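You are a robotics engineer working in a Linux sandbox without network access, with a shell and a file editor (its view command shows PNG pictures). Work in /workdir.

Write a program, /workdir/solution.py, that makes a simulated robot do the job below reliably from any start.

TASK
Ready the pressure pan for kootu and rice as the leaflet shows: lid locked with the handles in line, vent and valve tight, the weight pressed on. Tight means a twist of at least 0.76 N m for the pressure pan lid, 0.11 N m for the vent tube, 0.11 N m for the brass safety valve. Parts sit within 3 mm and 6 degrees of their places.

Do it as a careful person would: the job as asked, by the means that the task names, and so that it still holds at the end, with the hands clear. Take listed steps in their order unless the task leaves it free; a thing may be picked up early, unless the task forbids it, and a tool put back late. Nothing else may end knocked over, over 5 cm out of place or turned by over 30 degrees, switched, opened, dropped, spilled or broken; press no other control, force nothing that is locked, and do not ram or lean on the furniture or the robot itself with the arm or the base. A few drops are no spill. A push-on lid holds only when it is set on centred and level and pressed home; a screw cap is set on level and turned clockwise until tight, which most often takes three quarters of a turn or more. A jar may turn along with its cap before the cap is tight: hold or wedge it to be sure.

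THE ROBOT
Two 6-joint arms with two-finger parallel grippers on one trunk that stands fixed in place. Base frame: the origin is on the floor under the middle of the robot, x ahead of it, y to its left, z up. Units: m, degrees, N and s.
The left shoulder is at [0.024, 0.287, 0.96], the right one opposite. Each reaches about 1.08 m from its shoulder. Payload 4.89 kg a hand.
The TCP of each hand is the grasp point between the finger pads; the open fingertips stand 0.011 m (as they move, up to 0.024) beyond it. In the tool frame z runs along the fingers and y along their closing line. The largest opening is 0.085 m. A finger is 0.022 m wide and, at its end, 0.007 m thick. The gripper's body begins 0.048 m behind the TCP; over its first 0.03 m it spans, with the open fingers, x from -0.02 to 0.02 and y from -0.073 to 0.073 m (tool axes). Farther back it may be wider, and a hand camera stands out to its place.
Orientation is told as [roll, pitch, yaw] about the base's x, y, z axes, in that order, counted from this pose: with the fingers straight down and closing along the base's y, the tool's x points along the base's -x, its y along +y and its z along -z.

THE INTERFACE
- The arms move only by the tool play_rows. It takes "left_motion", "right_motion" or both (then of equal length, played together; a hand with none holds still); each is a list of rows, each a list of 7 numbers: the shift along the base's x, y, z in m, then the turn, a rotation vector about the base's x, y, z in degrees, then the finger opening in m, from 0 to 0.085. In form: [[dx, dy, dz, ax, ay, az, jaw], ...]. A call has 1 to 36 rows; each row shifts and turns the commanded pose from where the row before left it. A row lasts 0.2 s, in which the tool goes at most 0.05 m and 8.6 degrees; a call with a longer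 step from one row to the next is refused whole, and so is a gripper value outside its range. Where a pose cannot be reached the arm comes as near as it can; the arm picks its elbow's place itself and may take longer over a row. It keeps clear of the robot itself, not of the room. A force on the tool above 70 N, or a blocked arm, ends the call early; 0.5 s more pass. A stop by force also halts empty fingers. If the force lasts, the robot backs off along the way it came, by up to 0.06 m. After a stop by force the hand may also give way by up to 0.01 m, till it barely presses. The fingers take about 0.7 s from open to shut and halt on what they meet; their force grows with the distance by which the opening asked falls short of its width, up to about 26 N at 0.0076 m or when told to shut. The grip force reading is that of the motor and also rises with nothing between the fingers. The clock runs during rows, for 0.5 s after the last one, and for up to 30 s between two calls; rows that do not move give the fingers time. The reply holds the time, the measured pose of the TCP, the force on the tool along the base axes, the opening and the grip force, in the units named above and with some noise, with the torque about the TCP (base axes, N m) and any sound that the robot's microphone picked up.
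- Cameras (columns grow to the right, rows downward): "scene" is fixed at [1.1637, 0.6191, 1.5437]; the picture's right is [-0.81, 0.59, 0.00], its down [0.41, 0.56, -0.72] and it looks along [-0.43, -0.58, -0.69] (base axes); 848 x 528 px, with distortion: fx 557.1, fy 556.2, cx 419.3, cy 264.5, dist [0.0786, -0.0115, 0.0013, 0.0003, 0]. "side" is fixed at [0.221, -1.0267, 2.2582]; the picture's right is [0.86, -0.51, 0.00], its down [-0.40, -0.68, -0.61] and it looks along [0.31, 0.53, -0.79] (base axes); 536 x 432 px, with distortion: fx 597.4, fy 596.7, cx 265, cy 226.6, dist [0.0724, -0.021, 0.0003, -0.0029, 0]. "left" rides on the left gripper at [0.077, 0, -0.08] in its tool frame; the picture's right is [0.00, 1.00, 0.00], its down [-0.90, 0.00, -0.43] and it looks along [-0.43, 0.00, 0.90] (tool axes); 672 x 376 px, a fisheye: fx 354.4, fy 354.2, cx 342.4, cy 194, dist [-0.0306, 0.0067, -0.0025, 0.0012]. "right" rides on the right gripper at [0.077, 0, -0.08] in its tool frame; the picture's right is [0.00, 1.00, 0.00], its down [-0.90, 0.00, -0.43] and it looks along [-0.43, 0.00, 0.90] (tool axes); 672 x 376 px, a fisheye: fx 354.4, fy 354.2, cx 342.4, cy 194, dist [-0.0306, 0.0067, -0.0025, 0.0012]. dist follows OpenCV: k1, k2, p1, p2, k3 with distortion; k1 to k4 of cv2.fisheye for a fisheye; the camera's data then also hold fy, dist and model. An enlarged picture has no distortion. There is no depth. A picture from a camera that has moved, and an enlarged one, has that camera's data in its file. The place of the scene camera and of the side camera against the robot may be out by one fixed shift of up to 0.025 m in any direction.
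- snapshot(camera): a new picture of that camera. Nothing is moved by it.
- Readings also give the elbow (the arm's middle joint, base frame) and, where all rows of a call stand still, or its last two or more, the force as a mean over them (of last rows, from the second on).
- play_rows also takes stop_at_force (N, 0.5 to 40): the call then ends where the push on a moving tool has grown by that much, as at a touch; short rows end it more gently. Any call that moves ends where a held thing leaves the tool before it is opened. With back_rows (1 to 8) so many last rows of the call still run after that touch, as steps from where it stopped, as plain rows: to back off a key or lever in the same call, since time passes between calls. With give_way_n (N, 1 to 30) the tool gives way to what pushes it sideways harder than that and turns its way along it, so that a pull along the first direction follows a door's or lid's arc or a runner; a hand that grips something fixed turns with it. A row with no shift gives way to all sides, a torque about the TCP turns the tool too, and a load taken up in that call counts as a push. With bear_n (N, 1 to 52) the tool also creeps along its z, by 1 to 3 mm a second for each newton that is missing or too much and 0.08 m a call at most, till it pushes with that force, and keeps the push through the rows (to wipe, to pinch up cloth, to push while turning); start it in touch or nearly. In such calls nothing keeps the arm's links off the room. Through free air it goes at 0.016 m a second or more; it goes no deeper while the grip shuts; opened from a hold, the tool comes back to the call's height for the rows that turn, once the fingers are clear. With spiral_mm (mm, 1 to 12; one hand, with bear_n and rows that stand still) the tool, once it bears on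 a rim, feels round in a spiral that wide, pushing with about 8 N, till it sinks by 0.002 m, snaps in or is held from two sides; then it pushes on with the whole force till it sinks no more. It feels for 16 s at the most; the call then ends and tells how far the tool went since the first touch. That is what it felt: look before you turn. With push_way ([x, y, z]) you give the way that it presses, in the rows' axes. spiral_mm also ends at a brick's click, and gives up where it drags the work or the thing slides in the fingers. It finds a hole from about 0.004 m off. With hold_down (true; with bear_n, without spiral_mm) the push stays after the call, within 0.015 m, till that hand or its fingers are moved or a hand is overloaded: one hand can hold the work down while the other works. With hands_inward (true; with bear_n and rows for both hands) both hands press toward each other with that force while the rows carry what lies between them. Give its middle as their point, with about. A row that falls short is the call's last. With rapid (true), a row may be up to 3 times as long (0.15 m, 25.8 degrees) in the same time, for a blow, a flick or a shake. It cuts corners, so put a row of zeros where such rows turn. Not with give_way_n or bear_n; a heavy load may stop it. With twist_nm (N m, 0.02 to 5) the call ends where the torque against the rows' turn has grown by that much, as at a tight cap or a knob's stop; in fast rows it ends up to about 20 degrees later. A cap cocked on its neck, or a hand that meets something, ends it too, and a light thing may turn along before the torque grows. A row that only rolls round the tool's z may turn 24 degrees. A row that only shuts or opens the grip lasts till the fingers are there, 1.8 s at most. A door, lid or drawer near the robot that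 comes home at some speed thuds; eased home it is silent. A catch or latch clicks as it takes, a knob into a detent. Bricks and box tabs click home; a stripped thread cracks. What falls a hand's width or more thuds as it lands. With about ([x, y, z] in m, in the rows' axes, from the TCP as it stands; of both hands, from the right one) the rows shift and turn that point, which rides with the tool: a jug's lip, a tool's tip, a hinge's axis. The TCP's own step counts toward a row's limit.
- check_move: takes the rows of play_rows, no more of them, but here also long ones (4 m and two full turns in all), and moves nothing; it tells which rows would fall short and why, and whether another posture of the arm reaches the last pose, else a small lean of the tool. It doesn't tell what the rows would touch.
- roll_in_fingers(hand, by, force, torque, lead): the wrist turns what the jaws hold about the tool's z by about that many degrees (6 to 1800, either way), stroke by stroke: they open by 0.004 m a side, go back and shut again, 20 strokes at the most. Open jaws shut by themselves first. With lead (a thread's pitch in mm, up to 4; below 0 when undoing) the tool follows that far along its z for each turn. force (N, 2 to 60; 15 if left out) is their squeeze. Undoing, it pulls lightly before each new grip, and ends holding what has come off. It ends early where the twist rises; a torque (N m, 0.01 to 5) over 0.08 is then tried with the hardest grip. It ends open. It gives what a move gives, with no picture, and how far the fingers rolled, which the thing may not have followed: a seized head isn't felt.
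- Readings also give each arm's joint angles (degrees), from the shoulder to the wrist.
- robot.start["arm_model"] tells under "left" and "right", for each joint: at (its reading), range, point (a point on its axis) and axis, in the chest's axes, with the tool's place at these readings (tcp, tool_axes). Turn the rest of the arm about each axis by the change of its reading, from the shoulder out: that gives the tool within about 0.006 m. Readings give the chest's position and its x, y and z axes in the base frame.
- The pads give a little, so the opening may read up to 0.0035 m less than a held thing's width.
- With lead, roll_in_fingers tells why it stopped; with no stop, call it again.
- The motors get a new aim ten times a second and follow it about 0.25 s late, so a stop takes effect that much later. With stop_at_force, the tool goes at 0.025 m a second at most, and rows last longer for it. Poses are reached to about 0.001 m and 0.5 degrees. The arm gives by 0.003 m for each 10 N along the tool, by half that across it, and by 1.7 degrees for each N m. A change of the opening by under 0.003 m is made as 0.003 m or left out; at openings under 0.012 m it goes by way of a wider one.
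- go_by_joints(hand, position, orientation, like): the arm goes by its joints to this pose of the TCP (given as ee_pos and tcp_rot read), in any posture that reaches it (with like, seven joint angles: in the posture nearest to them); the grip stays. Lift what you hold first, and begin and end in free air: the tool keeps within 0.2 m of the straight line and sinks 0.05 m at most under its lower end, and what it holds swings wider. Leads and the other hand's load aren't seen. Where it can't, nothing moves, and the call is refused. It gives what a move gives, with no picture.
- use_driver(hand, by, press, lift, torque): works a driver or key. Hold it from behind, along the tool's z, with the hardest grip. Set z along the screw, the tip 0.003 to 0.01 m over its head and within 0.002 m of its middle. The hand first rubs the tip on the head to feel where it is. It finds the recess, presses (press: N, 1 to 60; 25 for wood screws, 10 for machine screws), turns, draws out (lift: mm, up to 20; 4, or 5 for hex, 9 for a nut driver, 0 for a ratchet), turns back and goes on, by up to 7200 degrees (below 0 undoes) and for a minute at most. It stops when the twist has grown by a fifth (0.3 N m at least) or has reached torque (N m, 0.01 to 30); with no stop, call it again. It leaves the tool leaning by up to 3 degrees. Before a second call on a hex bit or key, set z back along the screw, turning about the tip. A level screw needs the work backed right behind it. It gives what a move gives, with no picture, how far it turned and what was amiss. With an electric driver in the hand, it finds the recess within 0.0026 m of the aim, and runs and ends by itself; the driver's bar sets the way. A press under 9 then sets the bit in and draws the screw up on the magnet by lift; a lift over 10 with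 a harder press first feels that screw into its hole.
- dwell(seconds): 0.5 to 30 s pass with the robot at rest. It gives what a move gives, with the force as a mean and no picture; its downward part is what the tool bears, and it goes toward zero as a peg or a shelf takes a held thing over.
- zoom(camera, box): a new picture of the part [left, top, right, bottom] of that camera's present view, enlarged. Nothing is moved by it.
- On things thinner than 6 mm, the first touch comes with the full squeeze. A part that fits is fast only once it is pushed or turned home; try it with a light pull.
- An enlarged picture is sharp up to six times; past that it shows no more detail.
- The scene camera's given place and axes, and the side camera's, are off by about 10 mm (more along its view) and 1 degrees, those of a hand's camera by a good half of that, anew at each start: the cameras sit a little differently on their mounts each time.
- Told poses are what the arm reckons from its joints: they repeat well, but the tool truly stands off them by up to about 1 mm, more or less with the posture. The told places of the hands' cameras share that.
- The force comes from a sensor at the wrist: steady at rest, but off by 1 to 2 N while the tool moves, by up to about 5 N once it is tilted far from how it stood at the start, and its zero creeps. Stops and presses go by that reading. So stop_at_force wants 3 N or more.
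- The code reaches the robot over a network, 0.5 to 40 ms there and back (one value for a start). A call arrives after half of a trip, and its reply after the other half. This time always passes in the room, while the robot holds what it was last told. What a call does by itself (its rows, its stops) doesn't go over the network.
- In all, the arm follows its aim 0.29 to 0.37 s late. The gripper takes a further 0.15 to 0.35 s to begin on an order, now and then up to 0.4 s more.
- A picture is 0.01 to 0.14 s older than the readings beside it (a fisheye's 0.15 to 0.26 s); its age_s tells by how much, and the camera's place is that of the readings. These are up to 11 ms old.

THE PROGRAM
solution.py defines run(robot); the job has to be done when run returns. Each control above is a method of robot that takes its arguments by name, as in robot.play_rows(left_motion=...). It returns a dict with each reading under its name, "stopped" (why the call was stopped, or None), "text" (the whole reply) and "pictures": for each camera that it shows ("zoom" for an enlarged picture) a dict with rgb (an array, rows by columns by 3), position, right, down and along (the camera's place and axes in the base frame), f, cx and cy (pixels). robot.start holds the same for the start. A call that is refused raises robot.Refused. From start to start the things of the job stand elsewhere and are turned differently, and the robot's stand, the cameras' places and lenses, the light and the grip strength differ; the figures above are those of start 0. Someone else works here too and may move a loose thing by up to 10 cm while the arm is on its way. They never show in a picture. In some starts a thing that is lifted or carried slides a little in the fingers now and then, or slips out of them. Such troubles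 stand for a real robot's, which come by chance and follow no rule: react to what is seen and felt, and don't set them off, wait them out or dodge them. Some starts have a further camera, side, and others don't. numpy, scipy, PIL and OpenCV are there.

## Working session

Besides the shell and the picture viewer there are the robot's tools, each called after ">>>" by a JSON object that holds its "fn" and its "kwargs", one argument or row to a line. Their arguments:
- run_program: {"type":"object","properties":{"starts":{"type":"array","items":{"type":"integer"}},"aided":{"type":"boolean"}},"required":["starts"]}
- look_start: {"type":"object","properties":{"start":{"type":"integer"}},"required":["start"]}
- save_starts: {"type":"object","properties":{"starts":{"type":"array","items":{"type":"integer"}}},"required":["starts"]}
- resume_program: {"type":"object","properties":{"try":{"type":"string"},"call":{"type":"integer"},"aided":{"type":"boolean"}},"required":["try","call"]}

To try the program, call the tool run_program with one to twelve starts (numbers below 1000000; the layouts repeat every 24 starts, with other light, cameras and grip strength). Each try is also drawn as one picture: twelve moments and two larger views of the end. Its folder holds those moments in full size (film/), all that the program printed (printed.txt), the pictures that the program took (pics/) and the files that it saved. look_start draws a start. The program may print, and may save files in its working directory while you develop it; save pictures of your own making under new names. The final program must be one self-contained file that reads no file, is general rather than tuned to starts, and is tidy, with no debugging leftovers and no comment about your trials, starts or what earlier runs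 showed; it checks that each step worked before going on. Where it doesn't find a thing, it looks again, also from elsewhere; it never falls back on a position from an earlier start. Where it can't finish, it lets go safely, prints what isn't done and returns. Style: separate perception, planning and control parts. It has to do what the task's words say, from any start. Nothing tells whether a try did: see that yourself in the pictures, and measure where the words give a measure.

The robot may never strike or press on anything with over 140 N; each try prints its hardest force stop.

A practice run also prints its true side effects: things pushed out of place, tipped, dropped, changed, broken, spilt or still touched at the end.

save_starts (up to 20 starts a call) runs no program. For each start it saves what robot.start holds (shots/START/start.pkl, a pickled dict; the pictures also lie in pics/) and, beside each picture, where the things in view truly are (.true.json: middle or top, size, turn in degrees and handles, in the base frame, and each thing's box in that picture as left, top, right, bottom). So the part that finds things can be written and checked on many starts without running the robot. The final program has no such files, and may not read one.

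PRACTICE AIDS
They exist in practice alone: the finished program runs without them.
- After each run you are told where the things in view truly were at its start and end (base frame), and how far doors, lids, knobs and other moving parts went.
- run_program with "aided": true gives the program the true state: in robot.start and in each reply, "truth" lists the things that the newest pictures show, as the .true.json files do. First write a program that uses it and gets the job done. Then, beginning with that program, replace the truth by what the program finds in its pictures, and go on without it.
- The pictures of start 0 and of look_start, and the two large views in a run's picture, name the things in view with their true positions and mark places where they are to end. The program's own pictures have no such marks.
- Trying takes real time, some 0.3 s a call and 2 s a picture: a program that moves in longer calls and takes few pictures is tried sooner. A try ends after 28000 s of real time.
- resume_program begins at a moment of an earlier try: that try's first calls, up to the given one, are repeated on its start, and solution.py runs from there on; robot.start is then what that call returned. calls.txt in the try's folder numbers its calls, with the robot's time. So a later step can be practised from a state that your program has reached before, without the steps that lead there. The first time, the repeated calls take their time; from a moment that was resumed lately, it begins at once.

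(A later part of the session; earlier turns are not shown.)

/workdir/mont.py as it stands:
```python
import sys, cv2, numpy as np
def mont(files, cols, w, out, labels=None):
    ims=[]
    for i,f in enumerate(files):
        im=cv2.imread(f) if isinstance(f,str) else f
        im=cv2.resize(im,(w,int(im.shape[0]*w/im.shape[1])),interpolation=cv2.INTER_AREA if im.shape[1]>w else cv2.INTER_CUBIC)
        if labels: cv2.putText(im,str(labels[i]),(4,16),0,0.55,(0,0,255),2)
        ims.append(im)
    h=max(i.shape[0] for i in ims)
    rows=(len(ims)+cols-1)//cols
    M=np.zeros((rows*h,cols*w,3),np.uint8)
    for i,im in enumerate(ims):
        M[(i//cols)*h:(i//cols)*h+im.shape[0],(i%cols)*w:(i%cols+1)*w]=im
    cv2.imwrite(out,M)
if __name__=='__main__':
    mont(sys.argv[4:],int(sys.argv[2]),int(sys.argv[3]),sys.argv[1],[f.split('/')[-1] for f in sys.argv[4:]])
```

View /workdir/tmp/m1.png

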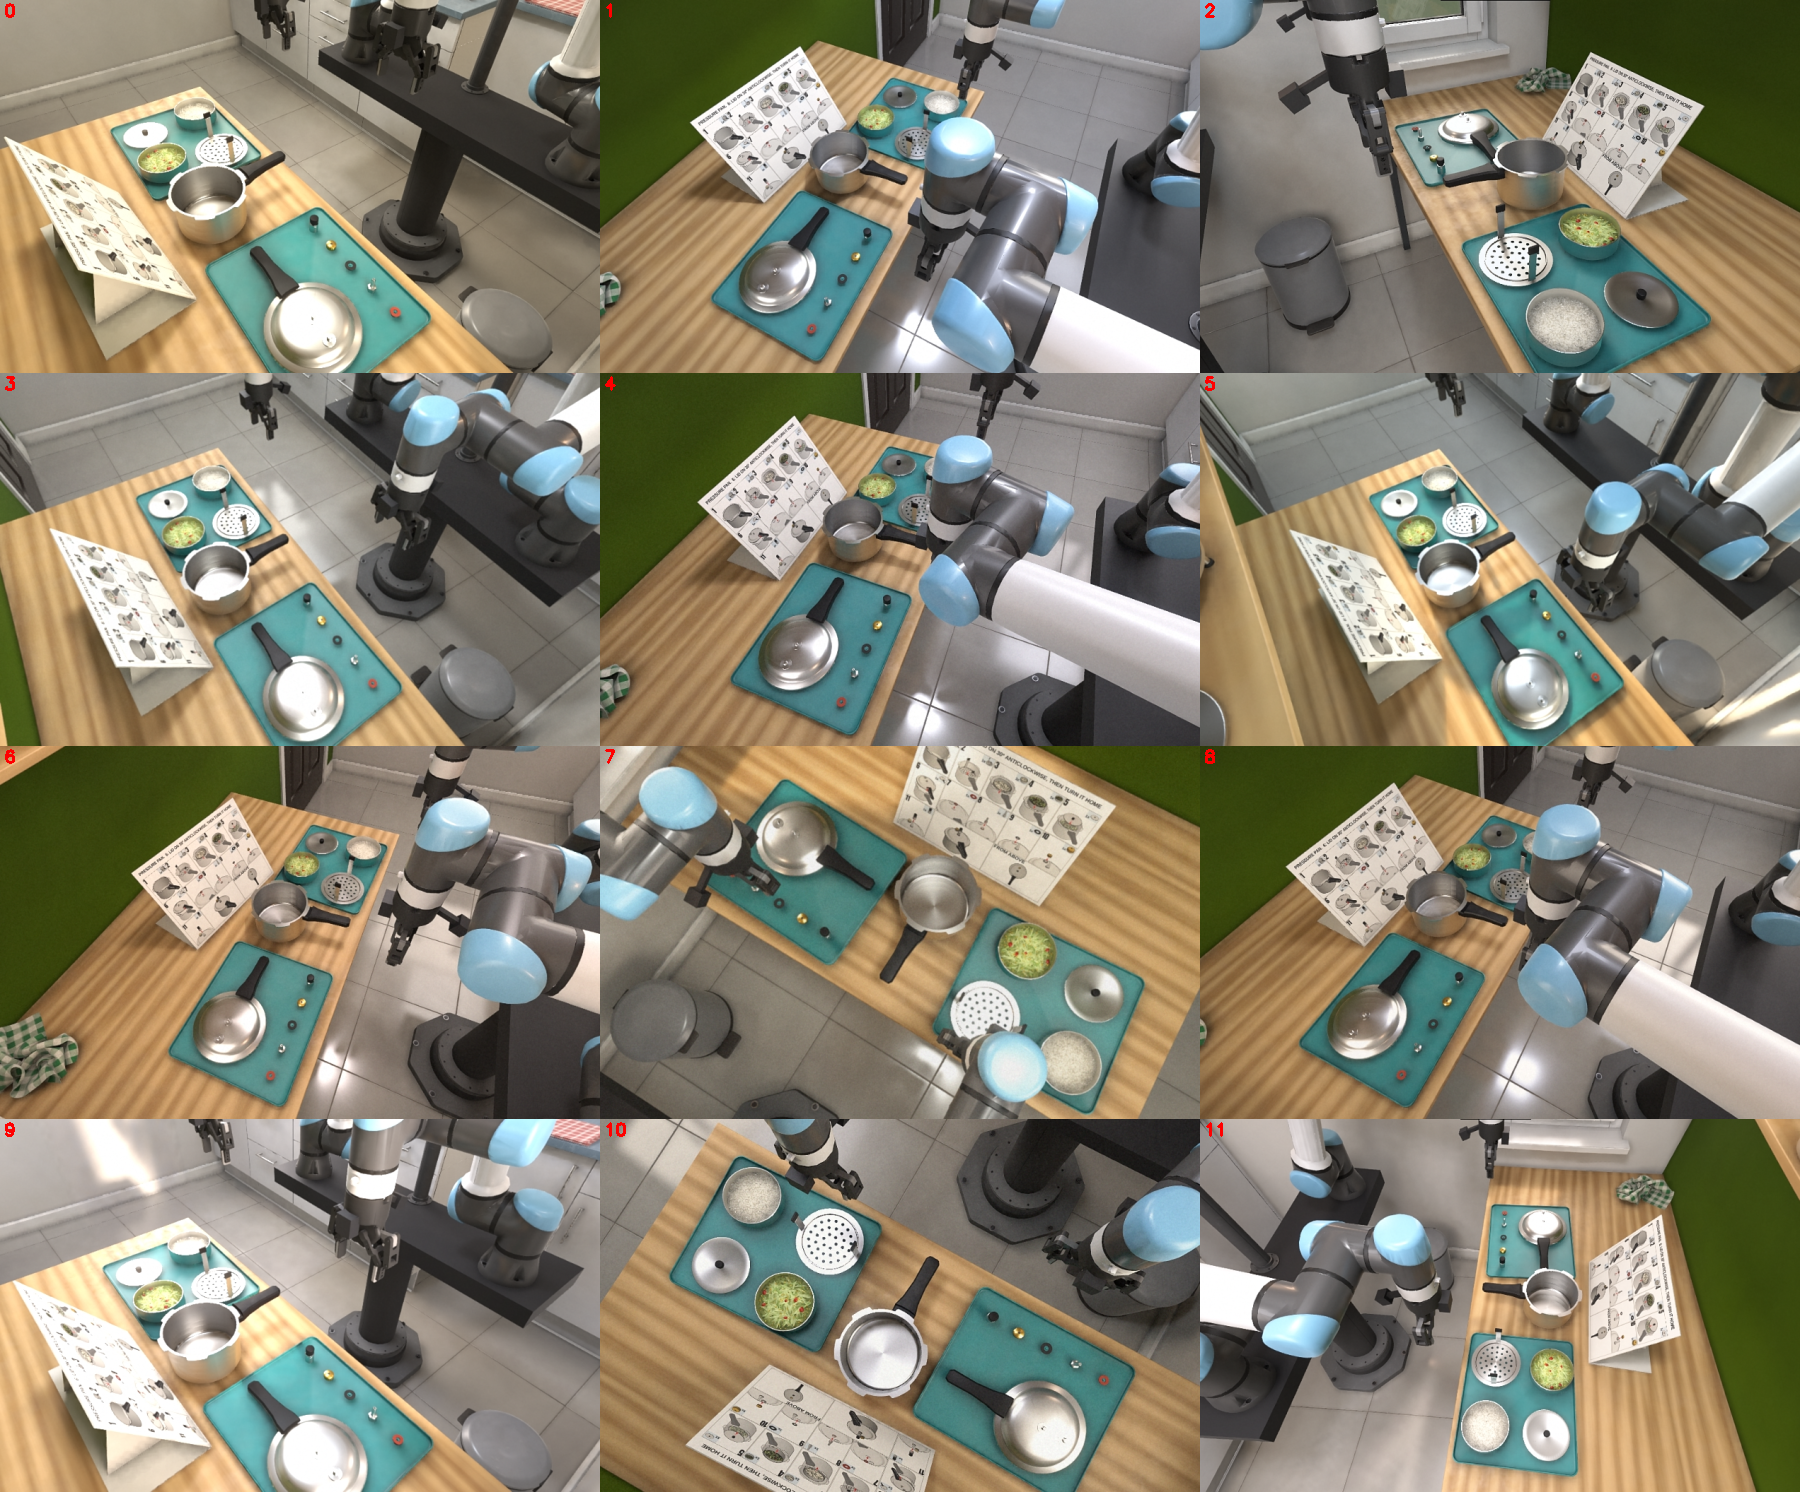

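View /workdir/tmp/m2.png

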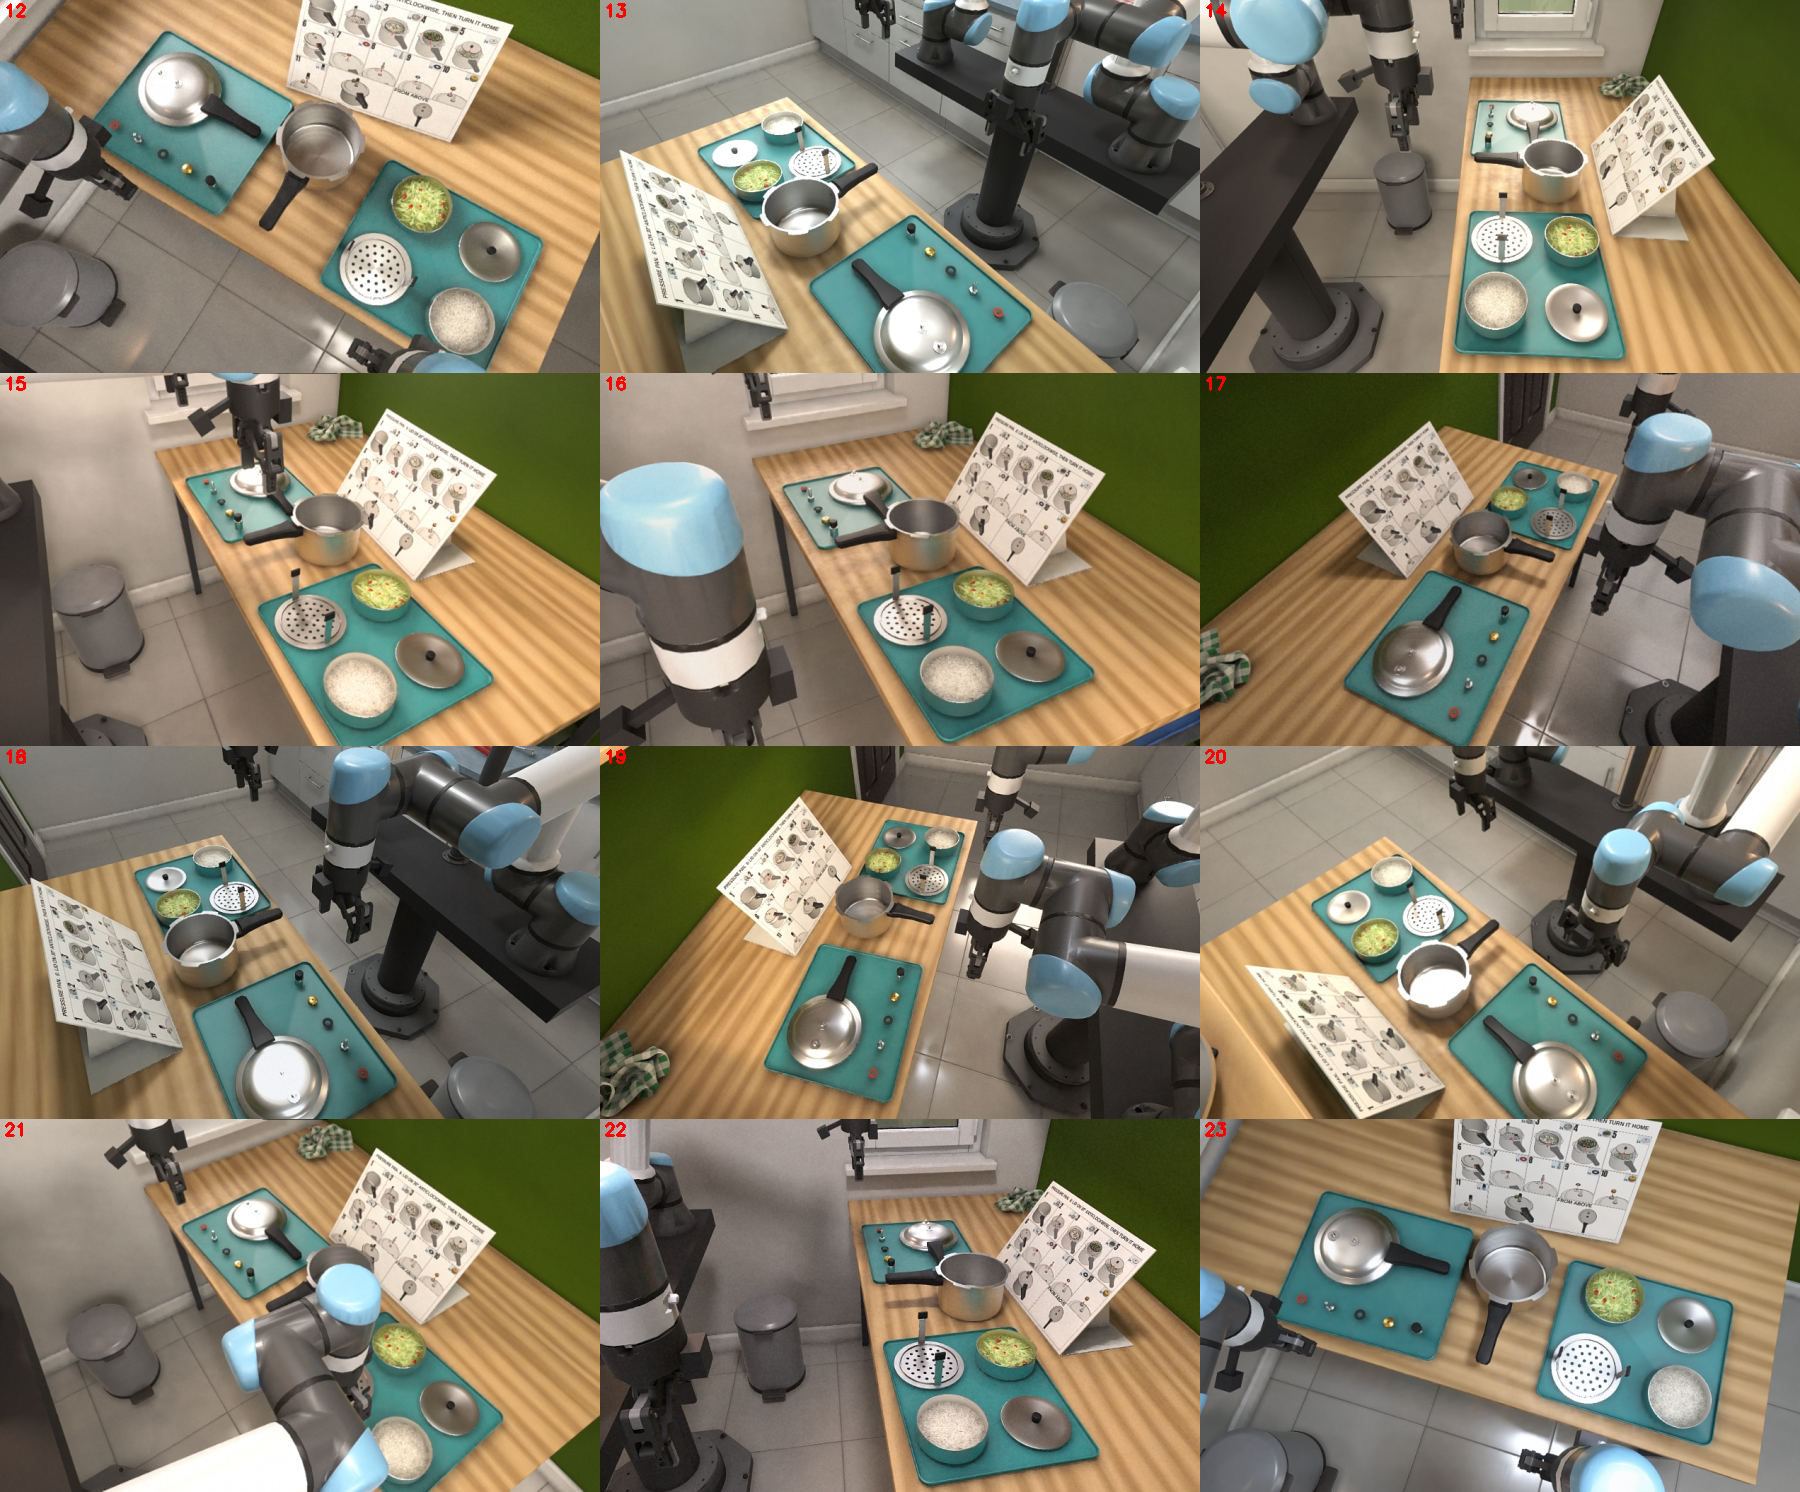

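```bash
cd /workdir; python3 -c "
import json,glob,pickle
for s in range(26):
    T={}
    for f in glob.glob(f'shots/{s}/pics/*.true.json'):
        for t in json.load(open(f))['things']: T[t['name']]=t
    print(s, ' | '.join(f\"{n[:3]+n[-3:]} {t['centre'][0]:.2f},{t['centre'][1]:.2f}\"+(f\" y{t['yaw']:.0f} z{t['foot_top_z'][0]}\" if n in('pressure pan','pressure pan lid','lifting trivet') else '') for n,t in sorted(T.items())))
S={}
for s in range(40):
    for f in glob.glob(f'shots/{s}/pics/*.true.json'):
        for t in json.load(open(f))['things']: S.setdefault(t['name'],set()).add(tuple(t['size']))
print(S)
"
```

```text
0 blaher 0.74,0.28 | bralve 0.73,0.21 | cabpan 0.94,-0.30 | flaver 0.93,-0.48 | lifvet 0.77,-0.28 y-92 z0.744 | prepan 0.85,-0.05 y-177 z0.74 | prelid 0.90,0.28 y-91 z0.744 | redher 0.74,0.42 | ricpan 0.75,-0.47 | smaght 0.73,0.14 | tearay 0.84,-0.38 | venube 0.74,0.35
1 blaher 0.74,0.27 | bralve 0.74,0.20 | cabpan 0.94,-0.30 | flaver 0.93,-0.48 | lifvet 0.77,-0.28 y-90 z0.744 | prepan 0.86,-0.05 y-180 z0.74 | prelid 0.90,0.27 y-90 z0.744 | redher 0.74,0.41 | ricpan 0.76,-0.48 | smaght 0.74,0.12 | tearay 0.84,-0.38 | venube 0.74,0.34
2 blaher 0.74,0.23 | bralve 0.74,0.15 | cabpan 0.94,-0.33 | flaver 0.93,-0.51 | lifvet 0.76,-0.32 y-90 z0.744 | prepan 0.85,-0.10 y179 z0.74 | prelid 0.90,0.22 y-92 z0.744 | redher 0.74,0.36 | ricpan 0.75,-0.51 | smaght 0.74,0.09 | venube 0.74,0.29
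3 blaher 0.74,0.32 | bralve 0.74,0.25 | cabpan 0.94,-0.23 | flaver 0.93,-0.41 | lifvet 0.77,-0.22 y-90 z0.744 | prepan 0.86,0.00 y-180 z0.74 | prelid 0.90,0.33 y-88 z0.744 | redher 0.73,0.46 | ricpan 0.76,-0.41 | smaght 0.74,0.18 | tearay 0.85,0.32 | venube 0.74,0.39
4 blaher 0.69,0.21 | bralve 0.69,0.14 | cabpan 0.90,-0.34 | flaver 0.89,-0.52 | lifvet 0.73,-0.32 y-91 z0.744 | prepan 0.81,-0.11 y180 z0.74 | prelid 0.85,0.21 y-90 z0.744 | redher 0.69,0.35 | ricpan 0.71,-0.52 | smaght 0.69,0.07 | tearay 0.80,0.21 | venube 0.69,0.28
5 blaher 0.64,0.32 | bralve 0.64,0.24 | cabpan 0.83,-0.23 | flaver 0.82,-0.41 | lifvet 0.65,-0.21 y-90 z0.744 | prepan 0.75,-0.01 y179 z0.74 | prelid 0.80,0.32 y-90 z0.744 | redher 0.64,0.46 | ricpan 0.64,-0.41 | smaght 0.64,0.17 | tearay 0.73,-0.31 | venube 0.64,0.39
6 blaher 0.69,0.36 | bralve 0.69,0.29 | cabpan 0.89,-0.21 | flaver 0.87,-0.39 | lifvet 0.72,-0.18 y-92 z0.744 | prepan 0.80,0.04 y-176 z0.74 | prelid 0.85,0.37 y-90 z0.744 | redher 0.69,0.51 | ricpan 0.70,-0.38 | smaght 0.69,0.23 | tearay 0.79,-0.28 | venube 0.69,0.43
7 blaher 0.69,0.28 | bralve 0.68,0.20 | cabpan 0.89,-0.29 | flaver 0.89,-0.47 | lifvet 0.71,-0.28 y-86 z0.744 | prepan 0.81,-0.05 y-180 z0.74 | prelid 0.85,0.27 y-93 z0.744 | redher 0.69,0.41 | ricpan 0.71,-0.48 | smaght 0.68,0.14 | tearay 0.80,-0.38 | venube 0.69,0.34
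8 blaher 0.74,0.31 | bralve 0.74,0.24 | cabpan 0.95,-0.26 | flaver 0.93,-0.43 | lifvet 0.78,-0.23 y-91 z0.744 | prepan 0.86,-0.01 y-177 z0.74 | prelid 0.90,0.31 y-89 z0.744 | redher 0.74,0.45 | ricpan 0.76,-0.43 | smaght 0.74,0.17 | tearay 0.85,-0.33 | venube 0.74,0.38
9 blaher 0.69,0.41 | bralve 0.69,0.34 | cabpan 0.89,-0.14 | flaver 0.87,-0.32 | lifvet 0.71,-0.11 y-92 z0.744 | prepan 0.81,0.10 y-180 z0.74 | prelid 0.85,0.42 y-90 z0.744 | redher 0.69,0.56 | ricpan 0.70,-0.31 | smaght 0.69,0.28 | tearay 0.79,-0.21 | venube 0.69,0.48
10 blaher 0.64,0.21 | bralve 0.64,0.14 | cabpan 0.84,-0.35 | flaver 0.84,-0.53 | lifvet 0.66,-0.34 y-87 z0.744 | prepan 0.76,-0.10 y-180 z0.74 | prelid 0.80,0.22 y-90 z0.744 | redher 0.64,0.35 | ricpan 0.66,-0.54 | smaght 0.64,0.07 | tearay 0.75,0.21 | venube 0.64,0.28
11 blaher 0.73,0.26 | bralve 0.74,0.19 | cabpan 0.93,-0.30 | flaver 0.91,-0.48 | lifvet 0.75,-0.28 y-91 z0.744 | prepan 0.85,-0.05 y179 z0.74 | prelid 0.89,0.27 y-87 z0.744 | redher 0.73,0.40 | ricpan 0.74,-0.47 | smaght 0.74,0.12 | tearay 0.83,-0.38 | venube 0.73,0.33
12 blaher 0.69,0.42 | bralve 0.69,0.35 | cabpan 0.88,-0.15 | flaver 0.87,-0.33 | lifvet 0.71,-0.13 y-90 z0.744 | prepan 0.81,0.11 y179 z0.74 | prelid 0.85,0.42 y-91 z0.744 | redher 0.69,0.56 | ricpan 0.70,-0.33 | smaght 0.68,0.28 | venube 0.69,0.49
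13 blaher 0.73,0.33 | bralve 0.73,0.26 | cabpan 0.94,-0.23 | flaver 0.94,-0.41 | lifvet 0.77,-0.22 y-89 z0.744 | prepan 0.86,0.00 y-180 z0.74 | prelid 0.89,0.33 y-89 z0.744 | redher 0.73,0.47 | ricpan 0.77,-0.41 | smaght 0.73,0.19 | tearay 0.84,0.33 | venube 0.73,0.40
14 blaher 0.69,0.44 | bralve 0.68,0.37 | cabpan 0.89,-0.14 | flaver 0.87,-0.32 | lifvet 0.72,-0.12 y-92 z0.744 | prepan 0.81,0.10 y177 z0.74 | prelid 0.85,0.43 y-93 z0.744 | redher 0.69,0.58 | ricpan 0.70,-0.32 | smaght 0.68,0.30 | tearay 0.80,0.43 | venube 0.69,0.51
15 blaher 0.64,0.27 | bralve 0.65,0.20 | cabpan 0.83,-0.29 | flaver 0.83,-0.47 | lifvet 0.66,-0.27 y-89 z0.744 | prepan 0.76,-0.05 y-180 z0.74 | prelid 0.80,0.28 y-89 z0.744 | redher 0.64,0.41 | ricpan 0.66,-0.47 | smaght 0.65,0.13 | tearay 0.74,-0.37 | venube 0.64,0.34
16 blaher 0.74,0.32 | bralve 0.74,0.24 | cabpan 0.94,-0.23 | flaver 0.94,-0.41 | lifvet 0.77,-0.22 y-89 z0.744 | prepan 0.85,0.00 y-179 z0.74 | prelid 0.90,0.32 y-90 z0.744 | redher 0.74,0.46 | ricpan 0.77,-0.42 | smaght 0.74,0.17 | tearay 0.85,0.32 | venube 0.74,0.39
17 blaher 0.69,0.36 | bralve 0.69,0.29 | cabpan 0.89,-0.20 | flaver 0.89,-0.38 | lifvet 0.71,-0.19 y-87 z0.744 | prepan 0.80,0.04 y-177 z0.74 | prelid 0.85,0.37 y-88 z0.744 | redher 0.69,0.50 | ricpan 0.71,-0.39 | smaght 0.70,0.22 | venube 0.69,0.43
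18 blaher 0.64,0.31 | bralve 0.64,0.24 | cabpan 0.83,-0.25 | flaver 0.82,-0.43 | lifvet 0.65,-0.23 y-89 z0.744 | prepan 0.76,-0.02 y178 z0.74 | prelid 0.80,0.31 y-90 z0.744 | redher 0.64,0.45 | ricpan 0.65,-0.43 | smaght 0.64,0.17 | tearay 0.73,-0.33 | venube 0.64,0.38
19 blaher 0.68,0.33 | bralve 0.69,0.26 | cabpan 0.89,-0.24 | flaver 0.88,-0.42 | lifvet 0.71,-0.22 y-89 z0.744 | prepan 0.80,0.01 y176 z0.74 | prelid 0.84,0.33 y-87 z0.744 | redher 0.68,0.47 | ricpan 0.71,-0.42 | smaght 0.69,0.19 | tearay 0.79,0.33 | venube 0.68,0.40
20 blaher 0.69,0.36 | bralve 0.69,0.29 | cabpan 0.90,-0.20 | flaver 0.88,-0.38 | lifvet 0.72,-0.17 y-93 z0.744 | prepan 0.81,0.04 y179 z0.74 | prelid 0.85,0.37 y-90 z0.744 | redher 0.69,0.51 | ricpan 0.70,-0.37 | smaght 0.69,0.23 | tearay 0.80,-0.27 | venube 0.69,0.43
21 blaher 0.74,0.32 | bralve 0.74,0.25 | cabpan 0.94,-0.24 | flaver 0.94,-0.42 | lifvet 0.76,-0.24 y-86 z0.744 | prepan 0.86,0.00 y-180 z0.74 | prelid 0.90,0.33 y-86 z0.744 | redher 0.73,0.46 | ricpan 0.77,-0.44 | smaght 0.75,0.18 | tearay 0.85,-0.33 | venube 0.73,0.39
22 blaher 0.73,0.28 | bralve 0.73,0.20 | cabpan 0.94,-0.29 | flaver 0.94,-0.47 | lifvet 0.76,-0.28 y-87 z0.744 | prepan 0.86,-0.05 y-180 z0.74 | prelid 0.90,0.28 y-90 z0.744 | redher 0.73,0.41 | ricpan 0.76,-0.48 | smaght 0.74,0.14 | tearay 0.84,0.28 | venube 0.73,0.34
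23 blaher 0.74,0.36 | bralve 0.74,0.29 | cabpan 0.95,-0.19 | flaver 0.94,-0.37 | lifvet 0.77,-0.17 y-89 z0.744 | prepan 0.86,0.05 y-180 z0.74 | prelid 0.90,0.36 y-88 z0.744 | redher 0.73,0.50 | ricpan 0.77,-0.37 | smaght 0.74,0.22 | tearay 0.85,0.36 | venube 0.74,0.43
24 blaher 0.74,0.28 | bralve 0.73,0.21 | cabpan 0.94,-0.30 | flaver 0.93,-0.48 | lifvet 0.77,-0.28 y-91 z0.744 | prepan 0.85,-0.05 y-177 z0.74 | prelid 0.90,0.28 y-91 z0.744 | redher 0.74,0.42 | ricpan 0.75,-0.47 | smaght 0.73,0.14 | tearay 0.84,-0.38 | venube 0.74,0.35
25 blaher 0.74,0.27 | bralve 0.74,0.20 | cabpan 0.94,-0.30 | flaver 0.93,-0.48 | lifvet 0.77,-0.28 y-90 z0.744 | prepan 0.86,-0.05 y-180 z0.74 | prelid 0.90,0.27 y-90 z0.744 | redher 0.74,0.41 | ricpan 0.76,-0.48 | smaght 0.74,0.12 | tearay 0.85,0.27 | venube 0.74,0.34
{'pressure pan': {(0.327, 0.189, 0.112)}, 'lifting trivet': {(0.158, 0.158, 0.1)}, 'rice pan': {(0.132, 0.132, 0.044)}, 'cabbage pan': {(0.132, 0.132, 0.044)}, 'flat pan cover': {(0.134, 0.134, 0.023)}, 'red washer': {(0.022, 0.022, 0.002)}, 'black washer': {(0.026, 0.026, 0.002)}, 'pressure pan lid': {(0.331, 0.202, 0.05)}, 'vent tube': {(0.019, 0.02, 0.042)}, 'brass safety valve': {(0.025, 0.025, 0.016)}, 'small whistle weight': {(0.023, 0.023, 0.046)}, 'teal tray': {(0.39, 0.34, 0.012), (0.39, 0.34, 0.017)}}
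```

```bash
cd /workdir; cat > solution.py <<'E'
import numpy as np, cv2, pickle
from scipy.spatial.transform import Rotation as Rot
def proj(c,P):
    d=np.asarray(P)-c['position']; x=d@c['right']/(d@c['along']); y=d@c['down']/(d@c['along'])
    k=c['dist']; r2=x*x+y*y; s=1+k[0]*r2+k[1]*r2*r2
    return c['cx']+c['f']*x*s, c['cy']+c['fy']*y*s
def run(robot):
    s=robot.start
    print(s.keys()); print(s['truth'])
    print([a for a in dir(robot) if not a.startswith('_')])
    c=s['pictures']['scene']
    r=robot.zoom(camera='scene',box=[480,60,720,320]); print(r.keys(), r['text'], {k:(v if k!='rgb' else v.shape) for k,v in r['pictures']['zoom'].items()})
    for b in ([520,70,640,170],[600,110,720,220],[490,130,610,230],[570,180,690,300]):
        r=robot.zoom(camera='scene',box=b)
    T=s['truth']
    T=T['things'] if isinstance(T,dict) else T
    for t in T:
        u,v=proj(c,t['centre']); h=max(20,max(t['size'])*330)
        b=[int(max(0,u-h*1.3)),int(max(0,v-h)),int(min(848,u+h*1.3)),int(min(528,v+h))]
        r=robot.zoom(camera='scene',box=b); print(t['name'],r['clock'] if 'clock' in r else None, r['pictures']['zoom']['rgb'].shape)
    r=robot.play_rows(left_motion=[[0.01,0,0,0,0,0,0.085]]*3)
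    print(r.keys(), r['text'], r['pictures'].keys())
    r=robot.snapshot(camera='left')
    print(r.keys(), r['text'], r['pictures'].keys())
    r=robot.check_move(left_motion=[[0.9,0,0,0,0,0,0.085]])
    print(r)
    r=robot.dwell(seconds=0.5)
    print(r)
E
```

```text
(no output)
```

>>> {"fn": "run_program", "kwargs": {
  "starts": [2],
  "aided": true
}}

```text
start 2: the program ran to its end; ended at 3 s after 20 calls; force stops 0; side effects: none; picture: runs/003_start2/film.png
truly, at the start (base frame, m): pressure pan middle [0.85, -0.104, 0.796], turned 179.0 degrees; lifting trivet middle [0.763, -0.316, 0.794], turned -90.0 degrees; rice pan middle [0.753, -0.514, 0.766], turned -90.0 degrees; cabbage pan middle [0.936, -0.333, 0.766], turned -90.0 degrees; flat pan cover middle [0.926, -0.513, 0.755], turned -90.0 degrees; red washer middle [0.745, 0.365, 0.754], turned -92.0 degrees; black washer middle [0.741, 0.225, 0.754], turned -92.0 degrees; pressure pan lid middle [0.901, 0.221, 0.769], turned -92.0 degrees; vent tube middle [0.743, 0.295, 0.765], turned -92.0 degrees; brass safety valve middle [0.739, 0.155, 0.752], turned -92.0 degrees; small whistle weight middle [0.737, 0.085, 0.767], turned -92.0 degrees
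truly, at the end (base frame, m): pressure pan middle [0.85, -0.104, 0.796], turned 179.0 degrees; lifting trivet middle [0.763, -0.316, 0.794], turned -90.0 degrees; rice pan middle [0.753, -0.514, 0.766], turned -90.0 degrees; cabbage pan middle [0.936, -0.333, 0.766], turned -90.0 degrees; flat pan cover middle [0.926, -0.513, 0.755], turned -90.0 degrees; red washer middle [0.745, 0.365, 0.754], turned -92.0 degrees; black washer middle [0.741, 0.225, 0.754], turned -92.0 degrees; pressure pan lid middle [0.901, 0.221, 0.769], turned -92.0 degrees; vent tube middle [0.743, 0.295, 0.765], turned -92.0 degrees; brass safety valve middle [0.739, 0.155, 0.752], turned -92.0 degrees; small whistle weight middle [0.737, 0.085, 0.767], turned -92.0 degrees; teal tray middle [0.851, 0.222, 0.748], turned -92.0 degrees
ce': [-0.2, 0.0, 0.6], 'left_mean force': [-0.34, -0.06, 0.67], 'left_wrist_torque': [-0.02, -0.04, -0.01], 'left_grip_width': 0.0852, 'left_finger_force': 0.1, 'left_joint angles': [13.8, 9.7, 0.0, 91.5, 101.2, 90.0, 13.9], 'left_elbow': [0.128, 0.396, 1.3788], 'right_ee_pos': [0.5216, -0.3368, 1.085], 'right_tcp_rot': [0.0, -0.1, 0.0], 'right_force': [-0.3, 0.0, 0.2], 'right_mean force': [-0.06, 0.06, 0.07], 'right_wrist_torque': [0.0, -0.04, 0.0], 'right_grip_width': 0.0852, 'right_finger_force': 0.1, 'right_joint angles': [-6.4, -5.3, 0.0, 103.5, 98.3, 90.0, -6.4], 'right_elbow': [0.0219, -0.4091, 1.383], 'chest position': [-0.0001, -0.0001, 0.9599], 'chest axes': [[1.0, 0.0, 0.0], [0.0, 1.0, 0.0], [0.0, 0.0, 1.0]], 'truth': [{'name': 'pressure pan', 'centre': [0.85, -0.104, 0.796], 'size': [0.327, 0.189, 0.112], 'yaw': 179.0, 'tilt': 0, 'foot_top_z': [0.74, 0.852]}, {'name': 'lifting trivet', 'centre': [0.763, -0.316, 0.794], 'size': [0.158, 0.158, 0.1],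 'yaw': -90.0, 'tilt': 0, 'foot_top_z': [0.744, 0.844]}, {'name': 'rice pan', 'centre': [0.753, -0.514, 0.766], 'size': [0.132, 0.132, 0.044], 'yaw': -90.0, 'tilt': 0, 'foot_top_z': [0.744, 0.788]}, {'name': 'cabbage pan', 'centre': [0.936, -0.333, 0.766], 'size': [0.132, 0.132, 0.044], 'yaw': -90.0, 'tilt': 0, 'foot_top_z': [0.744, 0.788]}, {'name': 'flat pan cover', 'centre': [0.926, -0.513, 0.755], 'size': [0.134, 0.134, 0.023], 'yaw': -90.0, 'tilt': 0, 'foot_top_z': [0.744, 0.767]}, {'name': 'red washer', 'centre': [0.745, 0.365, 0.754], 'size': [0.022, 0.022, 0.002], 'yaw': -92.0, 'tilt': 0, 'foot_top_z': [0.753, 0.755]}, {'name': 'black washer', 'centre': [0.741, 0.225, 0.754], 'size': [0.026, 0.026, 0.002], 'yaw': -92.0, 'tilt': 0, 'foot_top_z': [0.753, 0.755]}, {'name': 'pressure pan lid', 'centre': [0.901, 0.221, 0.769], 'size': [0.331, 0.202, 0.05], 'yaw': -92.0, 'tilt': 0, 'foot_top_z': [0.744, 0.794]}, {'name': 'vent tube', 'centre': [0.743, 0.295, 0.765], 'size': [0.019, 0.02, 0.042], 'yaw': -92.0, 'tilt': 0, 'foot_top_z': [0.744, 0.786]}, {'name': 'brass safety valve', 'centre': [0.739, 0.155, 0.752], 'size': [0.025, 0.025, 0.016], 'yaw': -92.0, 'tilt': 0, 'foot_top_z': [0.744, 0.76]}, {'name': 'small whistle weight', 'centre': [0.737, 0.085, 0.767], 'size': [0.023, 0.023, 0.046], 'yaw': -92.0, 'tilt': 0, 'foot_top_z': [0.744, 0.79]}, {'name': 'teal tray', 'centre': [0.851, 0.222, 0.748], 'size': [0.39, 0.34, 0.017], 'yaw': -92.0, 'tilt': 0, 'foot_top_z': [0.74, 0.757]}], 'pictures': {}}
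```

```bash
cd /workdir; ls runs/003_start2 runs/003_start2/*/; cut -c1-900 runs/003_start2/printed.txt | grep -v "^\[{'name" | head -90; cat runs/003_start2/calls.txt
```

```text
runs/003_start2:
calls.txt
film
film.png
pics
printed.txt
solution.py

runs/003_start2/film/:
00_0s.png
01_0s.png
02_0s.png
03_0s.png
04_0s.png
05_0s.png
06_3s.png
07_3s.png
08_3s.png
09_3s.png
10_3s.png
11_3s.png

runs/003_start2/pics/:
000_left.json
000_left.png
000_right.json
000_right.png
000_scene.json
000_scene.png
000_side.json
000_side.png
001_zoom.json
001_zoom.png
002_zoom.json
002_zoom.png
003_zoom.json
003_zoom.png
004_zoom.json
004_zoom.png
005_zoom.json
005_zoom.png
006_zoom.json
006_zoom.png
007_zoom.json
007_zoom.png
008_zoom.json
008_zoom.png
009_zoom.json
009_zoom.png
010_zoom.json
010_zoom.png
011_zoom.json
011_zoom.png
012_zoom.json
012_zoom.png
013_zoom.json
013_zoom.png
014_zoom.json
014_zoom.png
015_zoom.json
015_zoom.png
016_zoom.json
016_zoom.png
018_left.json
018_left.png
dict_keys(['stopped', 'text', 'clock', 'left_ee_pos', 'left_tcp_rot', 'left_force', 'left_wrist_torque', 'left_grip_width', 'left_finger_force', 'left_joint angles', 'left_elbow', 'right_ee_pos', 'right_tcp_rot', 'right_force', 'right_wrist_torque', 'right_grip_width', 'right_finger_force', 'right_joint angles', 'right_elbow', 'chest position', 'chest axes', 'truth', 'pictures', 'arm_model'])
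['Refused', 'start']
dict_keys(['stopped', 'text', '2.04 times; it has an f, cx and cy of its own', 'truth', 'pictures']) 2.04 times; it has an f, cx and cy of its own {'position': array([ 0.445 , -0.8846,  1.3967]), 'right': array([ 0.892 , -0.4521,  0.    ]), 'down': array([-0.2629, -0.5186, -0.8136]), 'along': array([ 0.3679,  0.7257, -0.5814]), 'f': 1208.8, 'cx': 62.4, 'cy': 413.6, 'age_s': 0.119, 'rgb': (527, 848, 3)}
pressure pan None (527, 848, 3)
lifting trivet None (527, 848, 3)
rice pan None (527, 848, 3)
cabbage pan None (527, 848, 3)
flat pan cover None (527, 848, 3)
red washer None (527, 848, 3)
black washer None (527, 848, 3)
pressure pan lid None (527, 848, 3)
vent tube None (527, 848, 3)
brass safety valve None (527, 848, 3)
small whistle weight None (527, 848, 3)
dict_keys(['stopped', 'text', 'clock', 'left_ee_pos', 'left_tcp_rot', 'left_force', 'left_wrist_torque', 'left_grip_width', 'left_finger_force', 'left_joint angles', 'left_elbow', 'right_ee_pos', 'right_tcp_rot', 'right_force', 'right_wrist_torque', 'right_grip_width', 'right_finger_force', 'right_joint angles', 'right_elbow', "left joints allow a turn about the tool's z of", 'chest position', 'chest axes', 'truth', 'pictures']) clock: 1.7
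left_ee_pos: [0.5682, 0.1569, 1.0606]
left_tcp_rot: [0.0, 0.1, 0.1]
left_force: [-0.4, 0.0, 0.6]
left_wrist_torque: [-0.03, -0.06, 0.0]
left_grip_width: 0.0852
left_finger_force: 0.1
left_joint angles: [13.8, 9.7, 0.0, 91.4, 101.1, 90.0, 13.9]
left_elbow: [0.128, 0.396, 1.3788]
right_ee_pos: [0.5216, -0.3368, 1.085]
right_tcp_rot: [0.0, -0.1, 0.0]
right_force: [0.3, 0.3, 0.0]
right_wrist_torque: [-0.04, 0.04, 0.0]
right_grip_width: 0.0852
right_finger_force: 0.1
right_joint angles: [-6.4, -5.3, 0.0, 103.5, 98.4, 90.0, -6.4]
right_elbow: [0.0219, -0.4091, 1.383]
left joints allow a turn about the tool's z of: [190.0, -160.0]
chest position: [-0.0001, -0.0001, 0.9599]
chest axes: [[1.0, 0.0, 0.0], [0.0, 1.0, 0.0], [0.0, 0.0, 1.0]] dict_keys([])
dict_keys(['stopped', 'text', 'taken', 'truth', 'pictures']) taken dict_keys(['left'])
{'stopped': None, 'text': 'left hand would fall short: row 1 (row 1: joint 3 at its end (1 is at the shoulder); short by 0.596 m and 0.0 degrees; no clear posture reaches the last pose from here)', 'left hand would fall short': 'row 1 (row 1: joint 3 at its end (1 is at the shoulder); short by 0.596 m and 0.0 degrees; no clear posture reaches the last pose from here)', 'truth': [{'name': 'pressure pan', 'centre': [0.85, -0.104, 0.796], 'size': [0.327, 0.189, 0.112], 'yaw': 179.0, 'tilt': 0, 'foot_top_z': [0.74, 0.852]}, {'name': 'lifting trivet', 'centre': [0.763, -0.316, 0.794], 'size': [0.158, 0.158, 0.1], 'yaw': -90.0, 'tilt': 0, 'foot_top_z': [0.744, 0.844]}, {'name': 'rice pan', 'centre': [0.753, -0.514, 0.766], 'size': [0.132, 0.132, 0.044], 'yaw': -90.0, 'tilt': 0, 'foot_top_z': [0.744, 0.788]}, {'name': 'cabbage pan', 'centre': [0.936, -0.333, 0.766], 'size': [0.132, 0.132, 0.044
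{'stopped': None, 'text': 'clock: 2.8\nleft_ee_pos: [0.5681, 0.1569, 1.0607]\nleft_tcp_rot: [0.0, 0.0, 0.1]\nleft_force: [-0.2, 0.0, 0.6]\nleft_mean force: [-0.34, -0.06, 0.67]\nleft_wrist_torque: [-0.02, -0.04, -0.01]\nleft_grip_width: 0.0852\nleft_finger_force: 0.1\nleft_joint angles: [13.8, 9.7, 0.0, 91.5, 101.2, 90.0, 13.9]\nleft_elbow: [0.128, 0.396, 1.3788]\nright_ee_pos: [0.5216, -0.3368, 1.085]\nright_tcp_rot: [0.0, -0.1, 0.0]\nright_force: [-0.3, 0.0, 0.2]\nright_mean force: [-0.06, 0.06, 0.07]\nright_wrist_torque: [0.0, -0.04, 0.0]\nright_grip_width: 0.0852\nright_finger_force: 0.1\nright_joint angles: [-6.4, -5.3, 0.0, 103.5, 98.3, 90.0, -6.4]\nright_elbow: [0.0219, -0.4091, 1.383]\nchest position: [-0.0001, -0.0001, 0.9599]\nchest axes: [[1.0, 0.0, 0.0], [0.0, 1.0, 0.0], [0.0, 0.0, 1.0]]', 'clock': 2.8, 'left_ee_pos': [0.5681, 0.1569, 1.0607], 'left_tcp_rot': [0.0, 0.0, 0.1],
1 0.1 s zoom
2 0.1 s zoom
3 0.1 s zoom
4 0.2 s zoom
5 0.2 s zoom
6 0.2 s zoom
7 0.2 s zoom
8 0.3 s zoom
9 0.3 s zoom
10 0.3 s zoom
11 0.3 s zoom
12 0.4 s zoom
13 0.4 s zoom
14 0.4 s zoom
15 0.4 s zoom
16 0.5 s zoom
17 1.7 s play_rows
18 1.8 s snapshot
19 1.8 s check_move
20 2.8 s dwell
```

```bash
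cd /workdir; python3 mont.py tmp/a.png 2 848 runs/003_start2/pics/00[2-5]_zoom.png;  python3 mont.py tmp/b.png 3 640 runs/003_start2/pics/00[6-9]_zoom.png runs/003_start2/pics/01*_zoom.png
```

```text
(no output)
```

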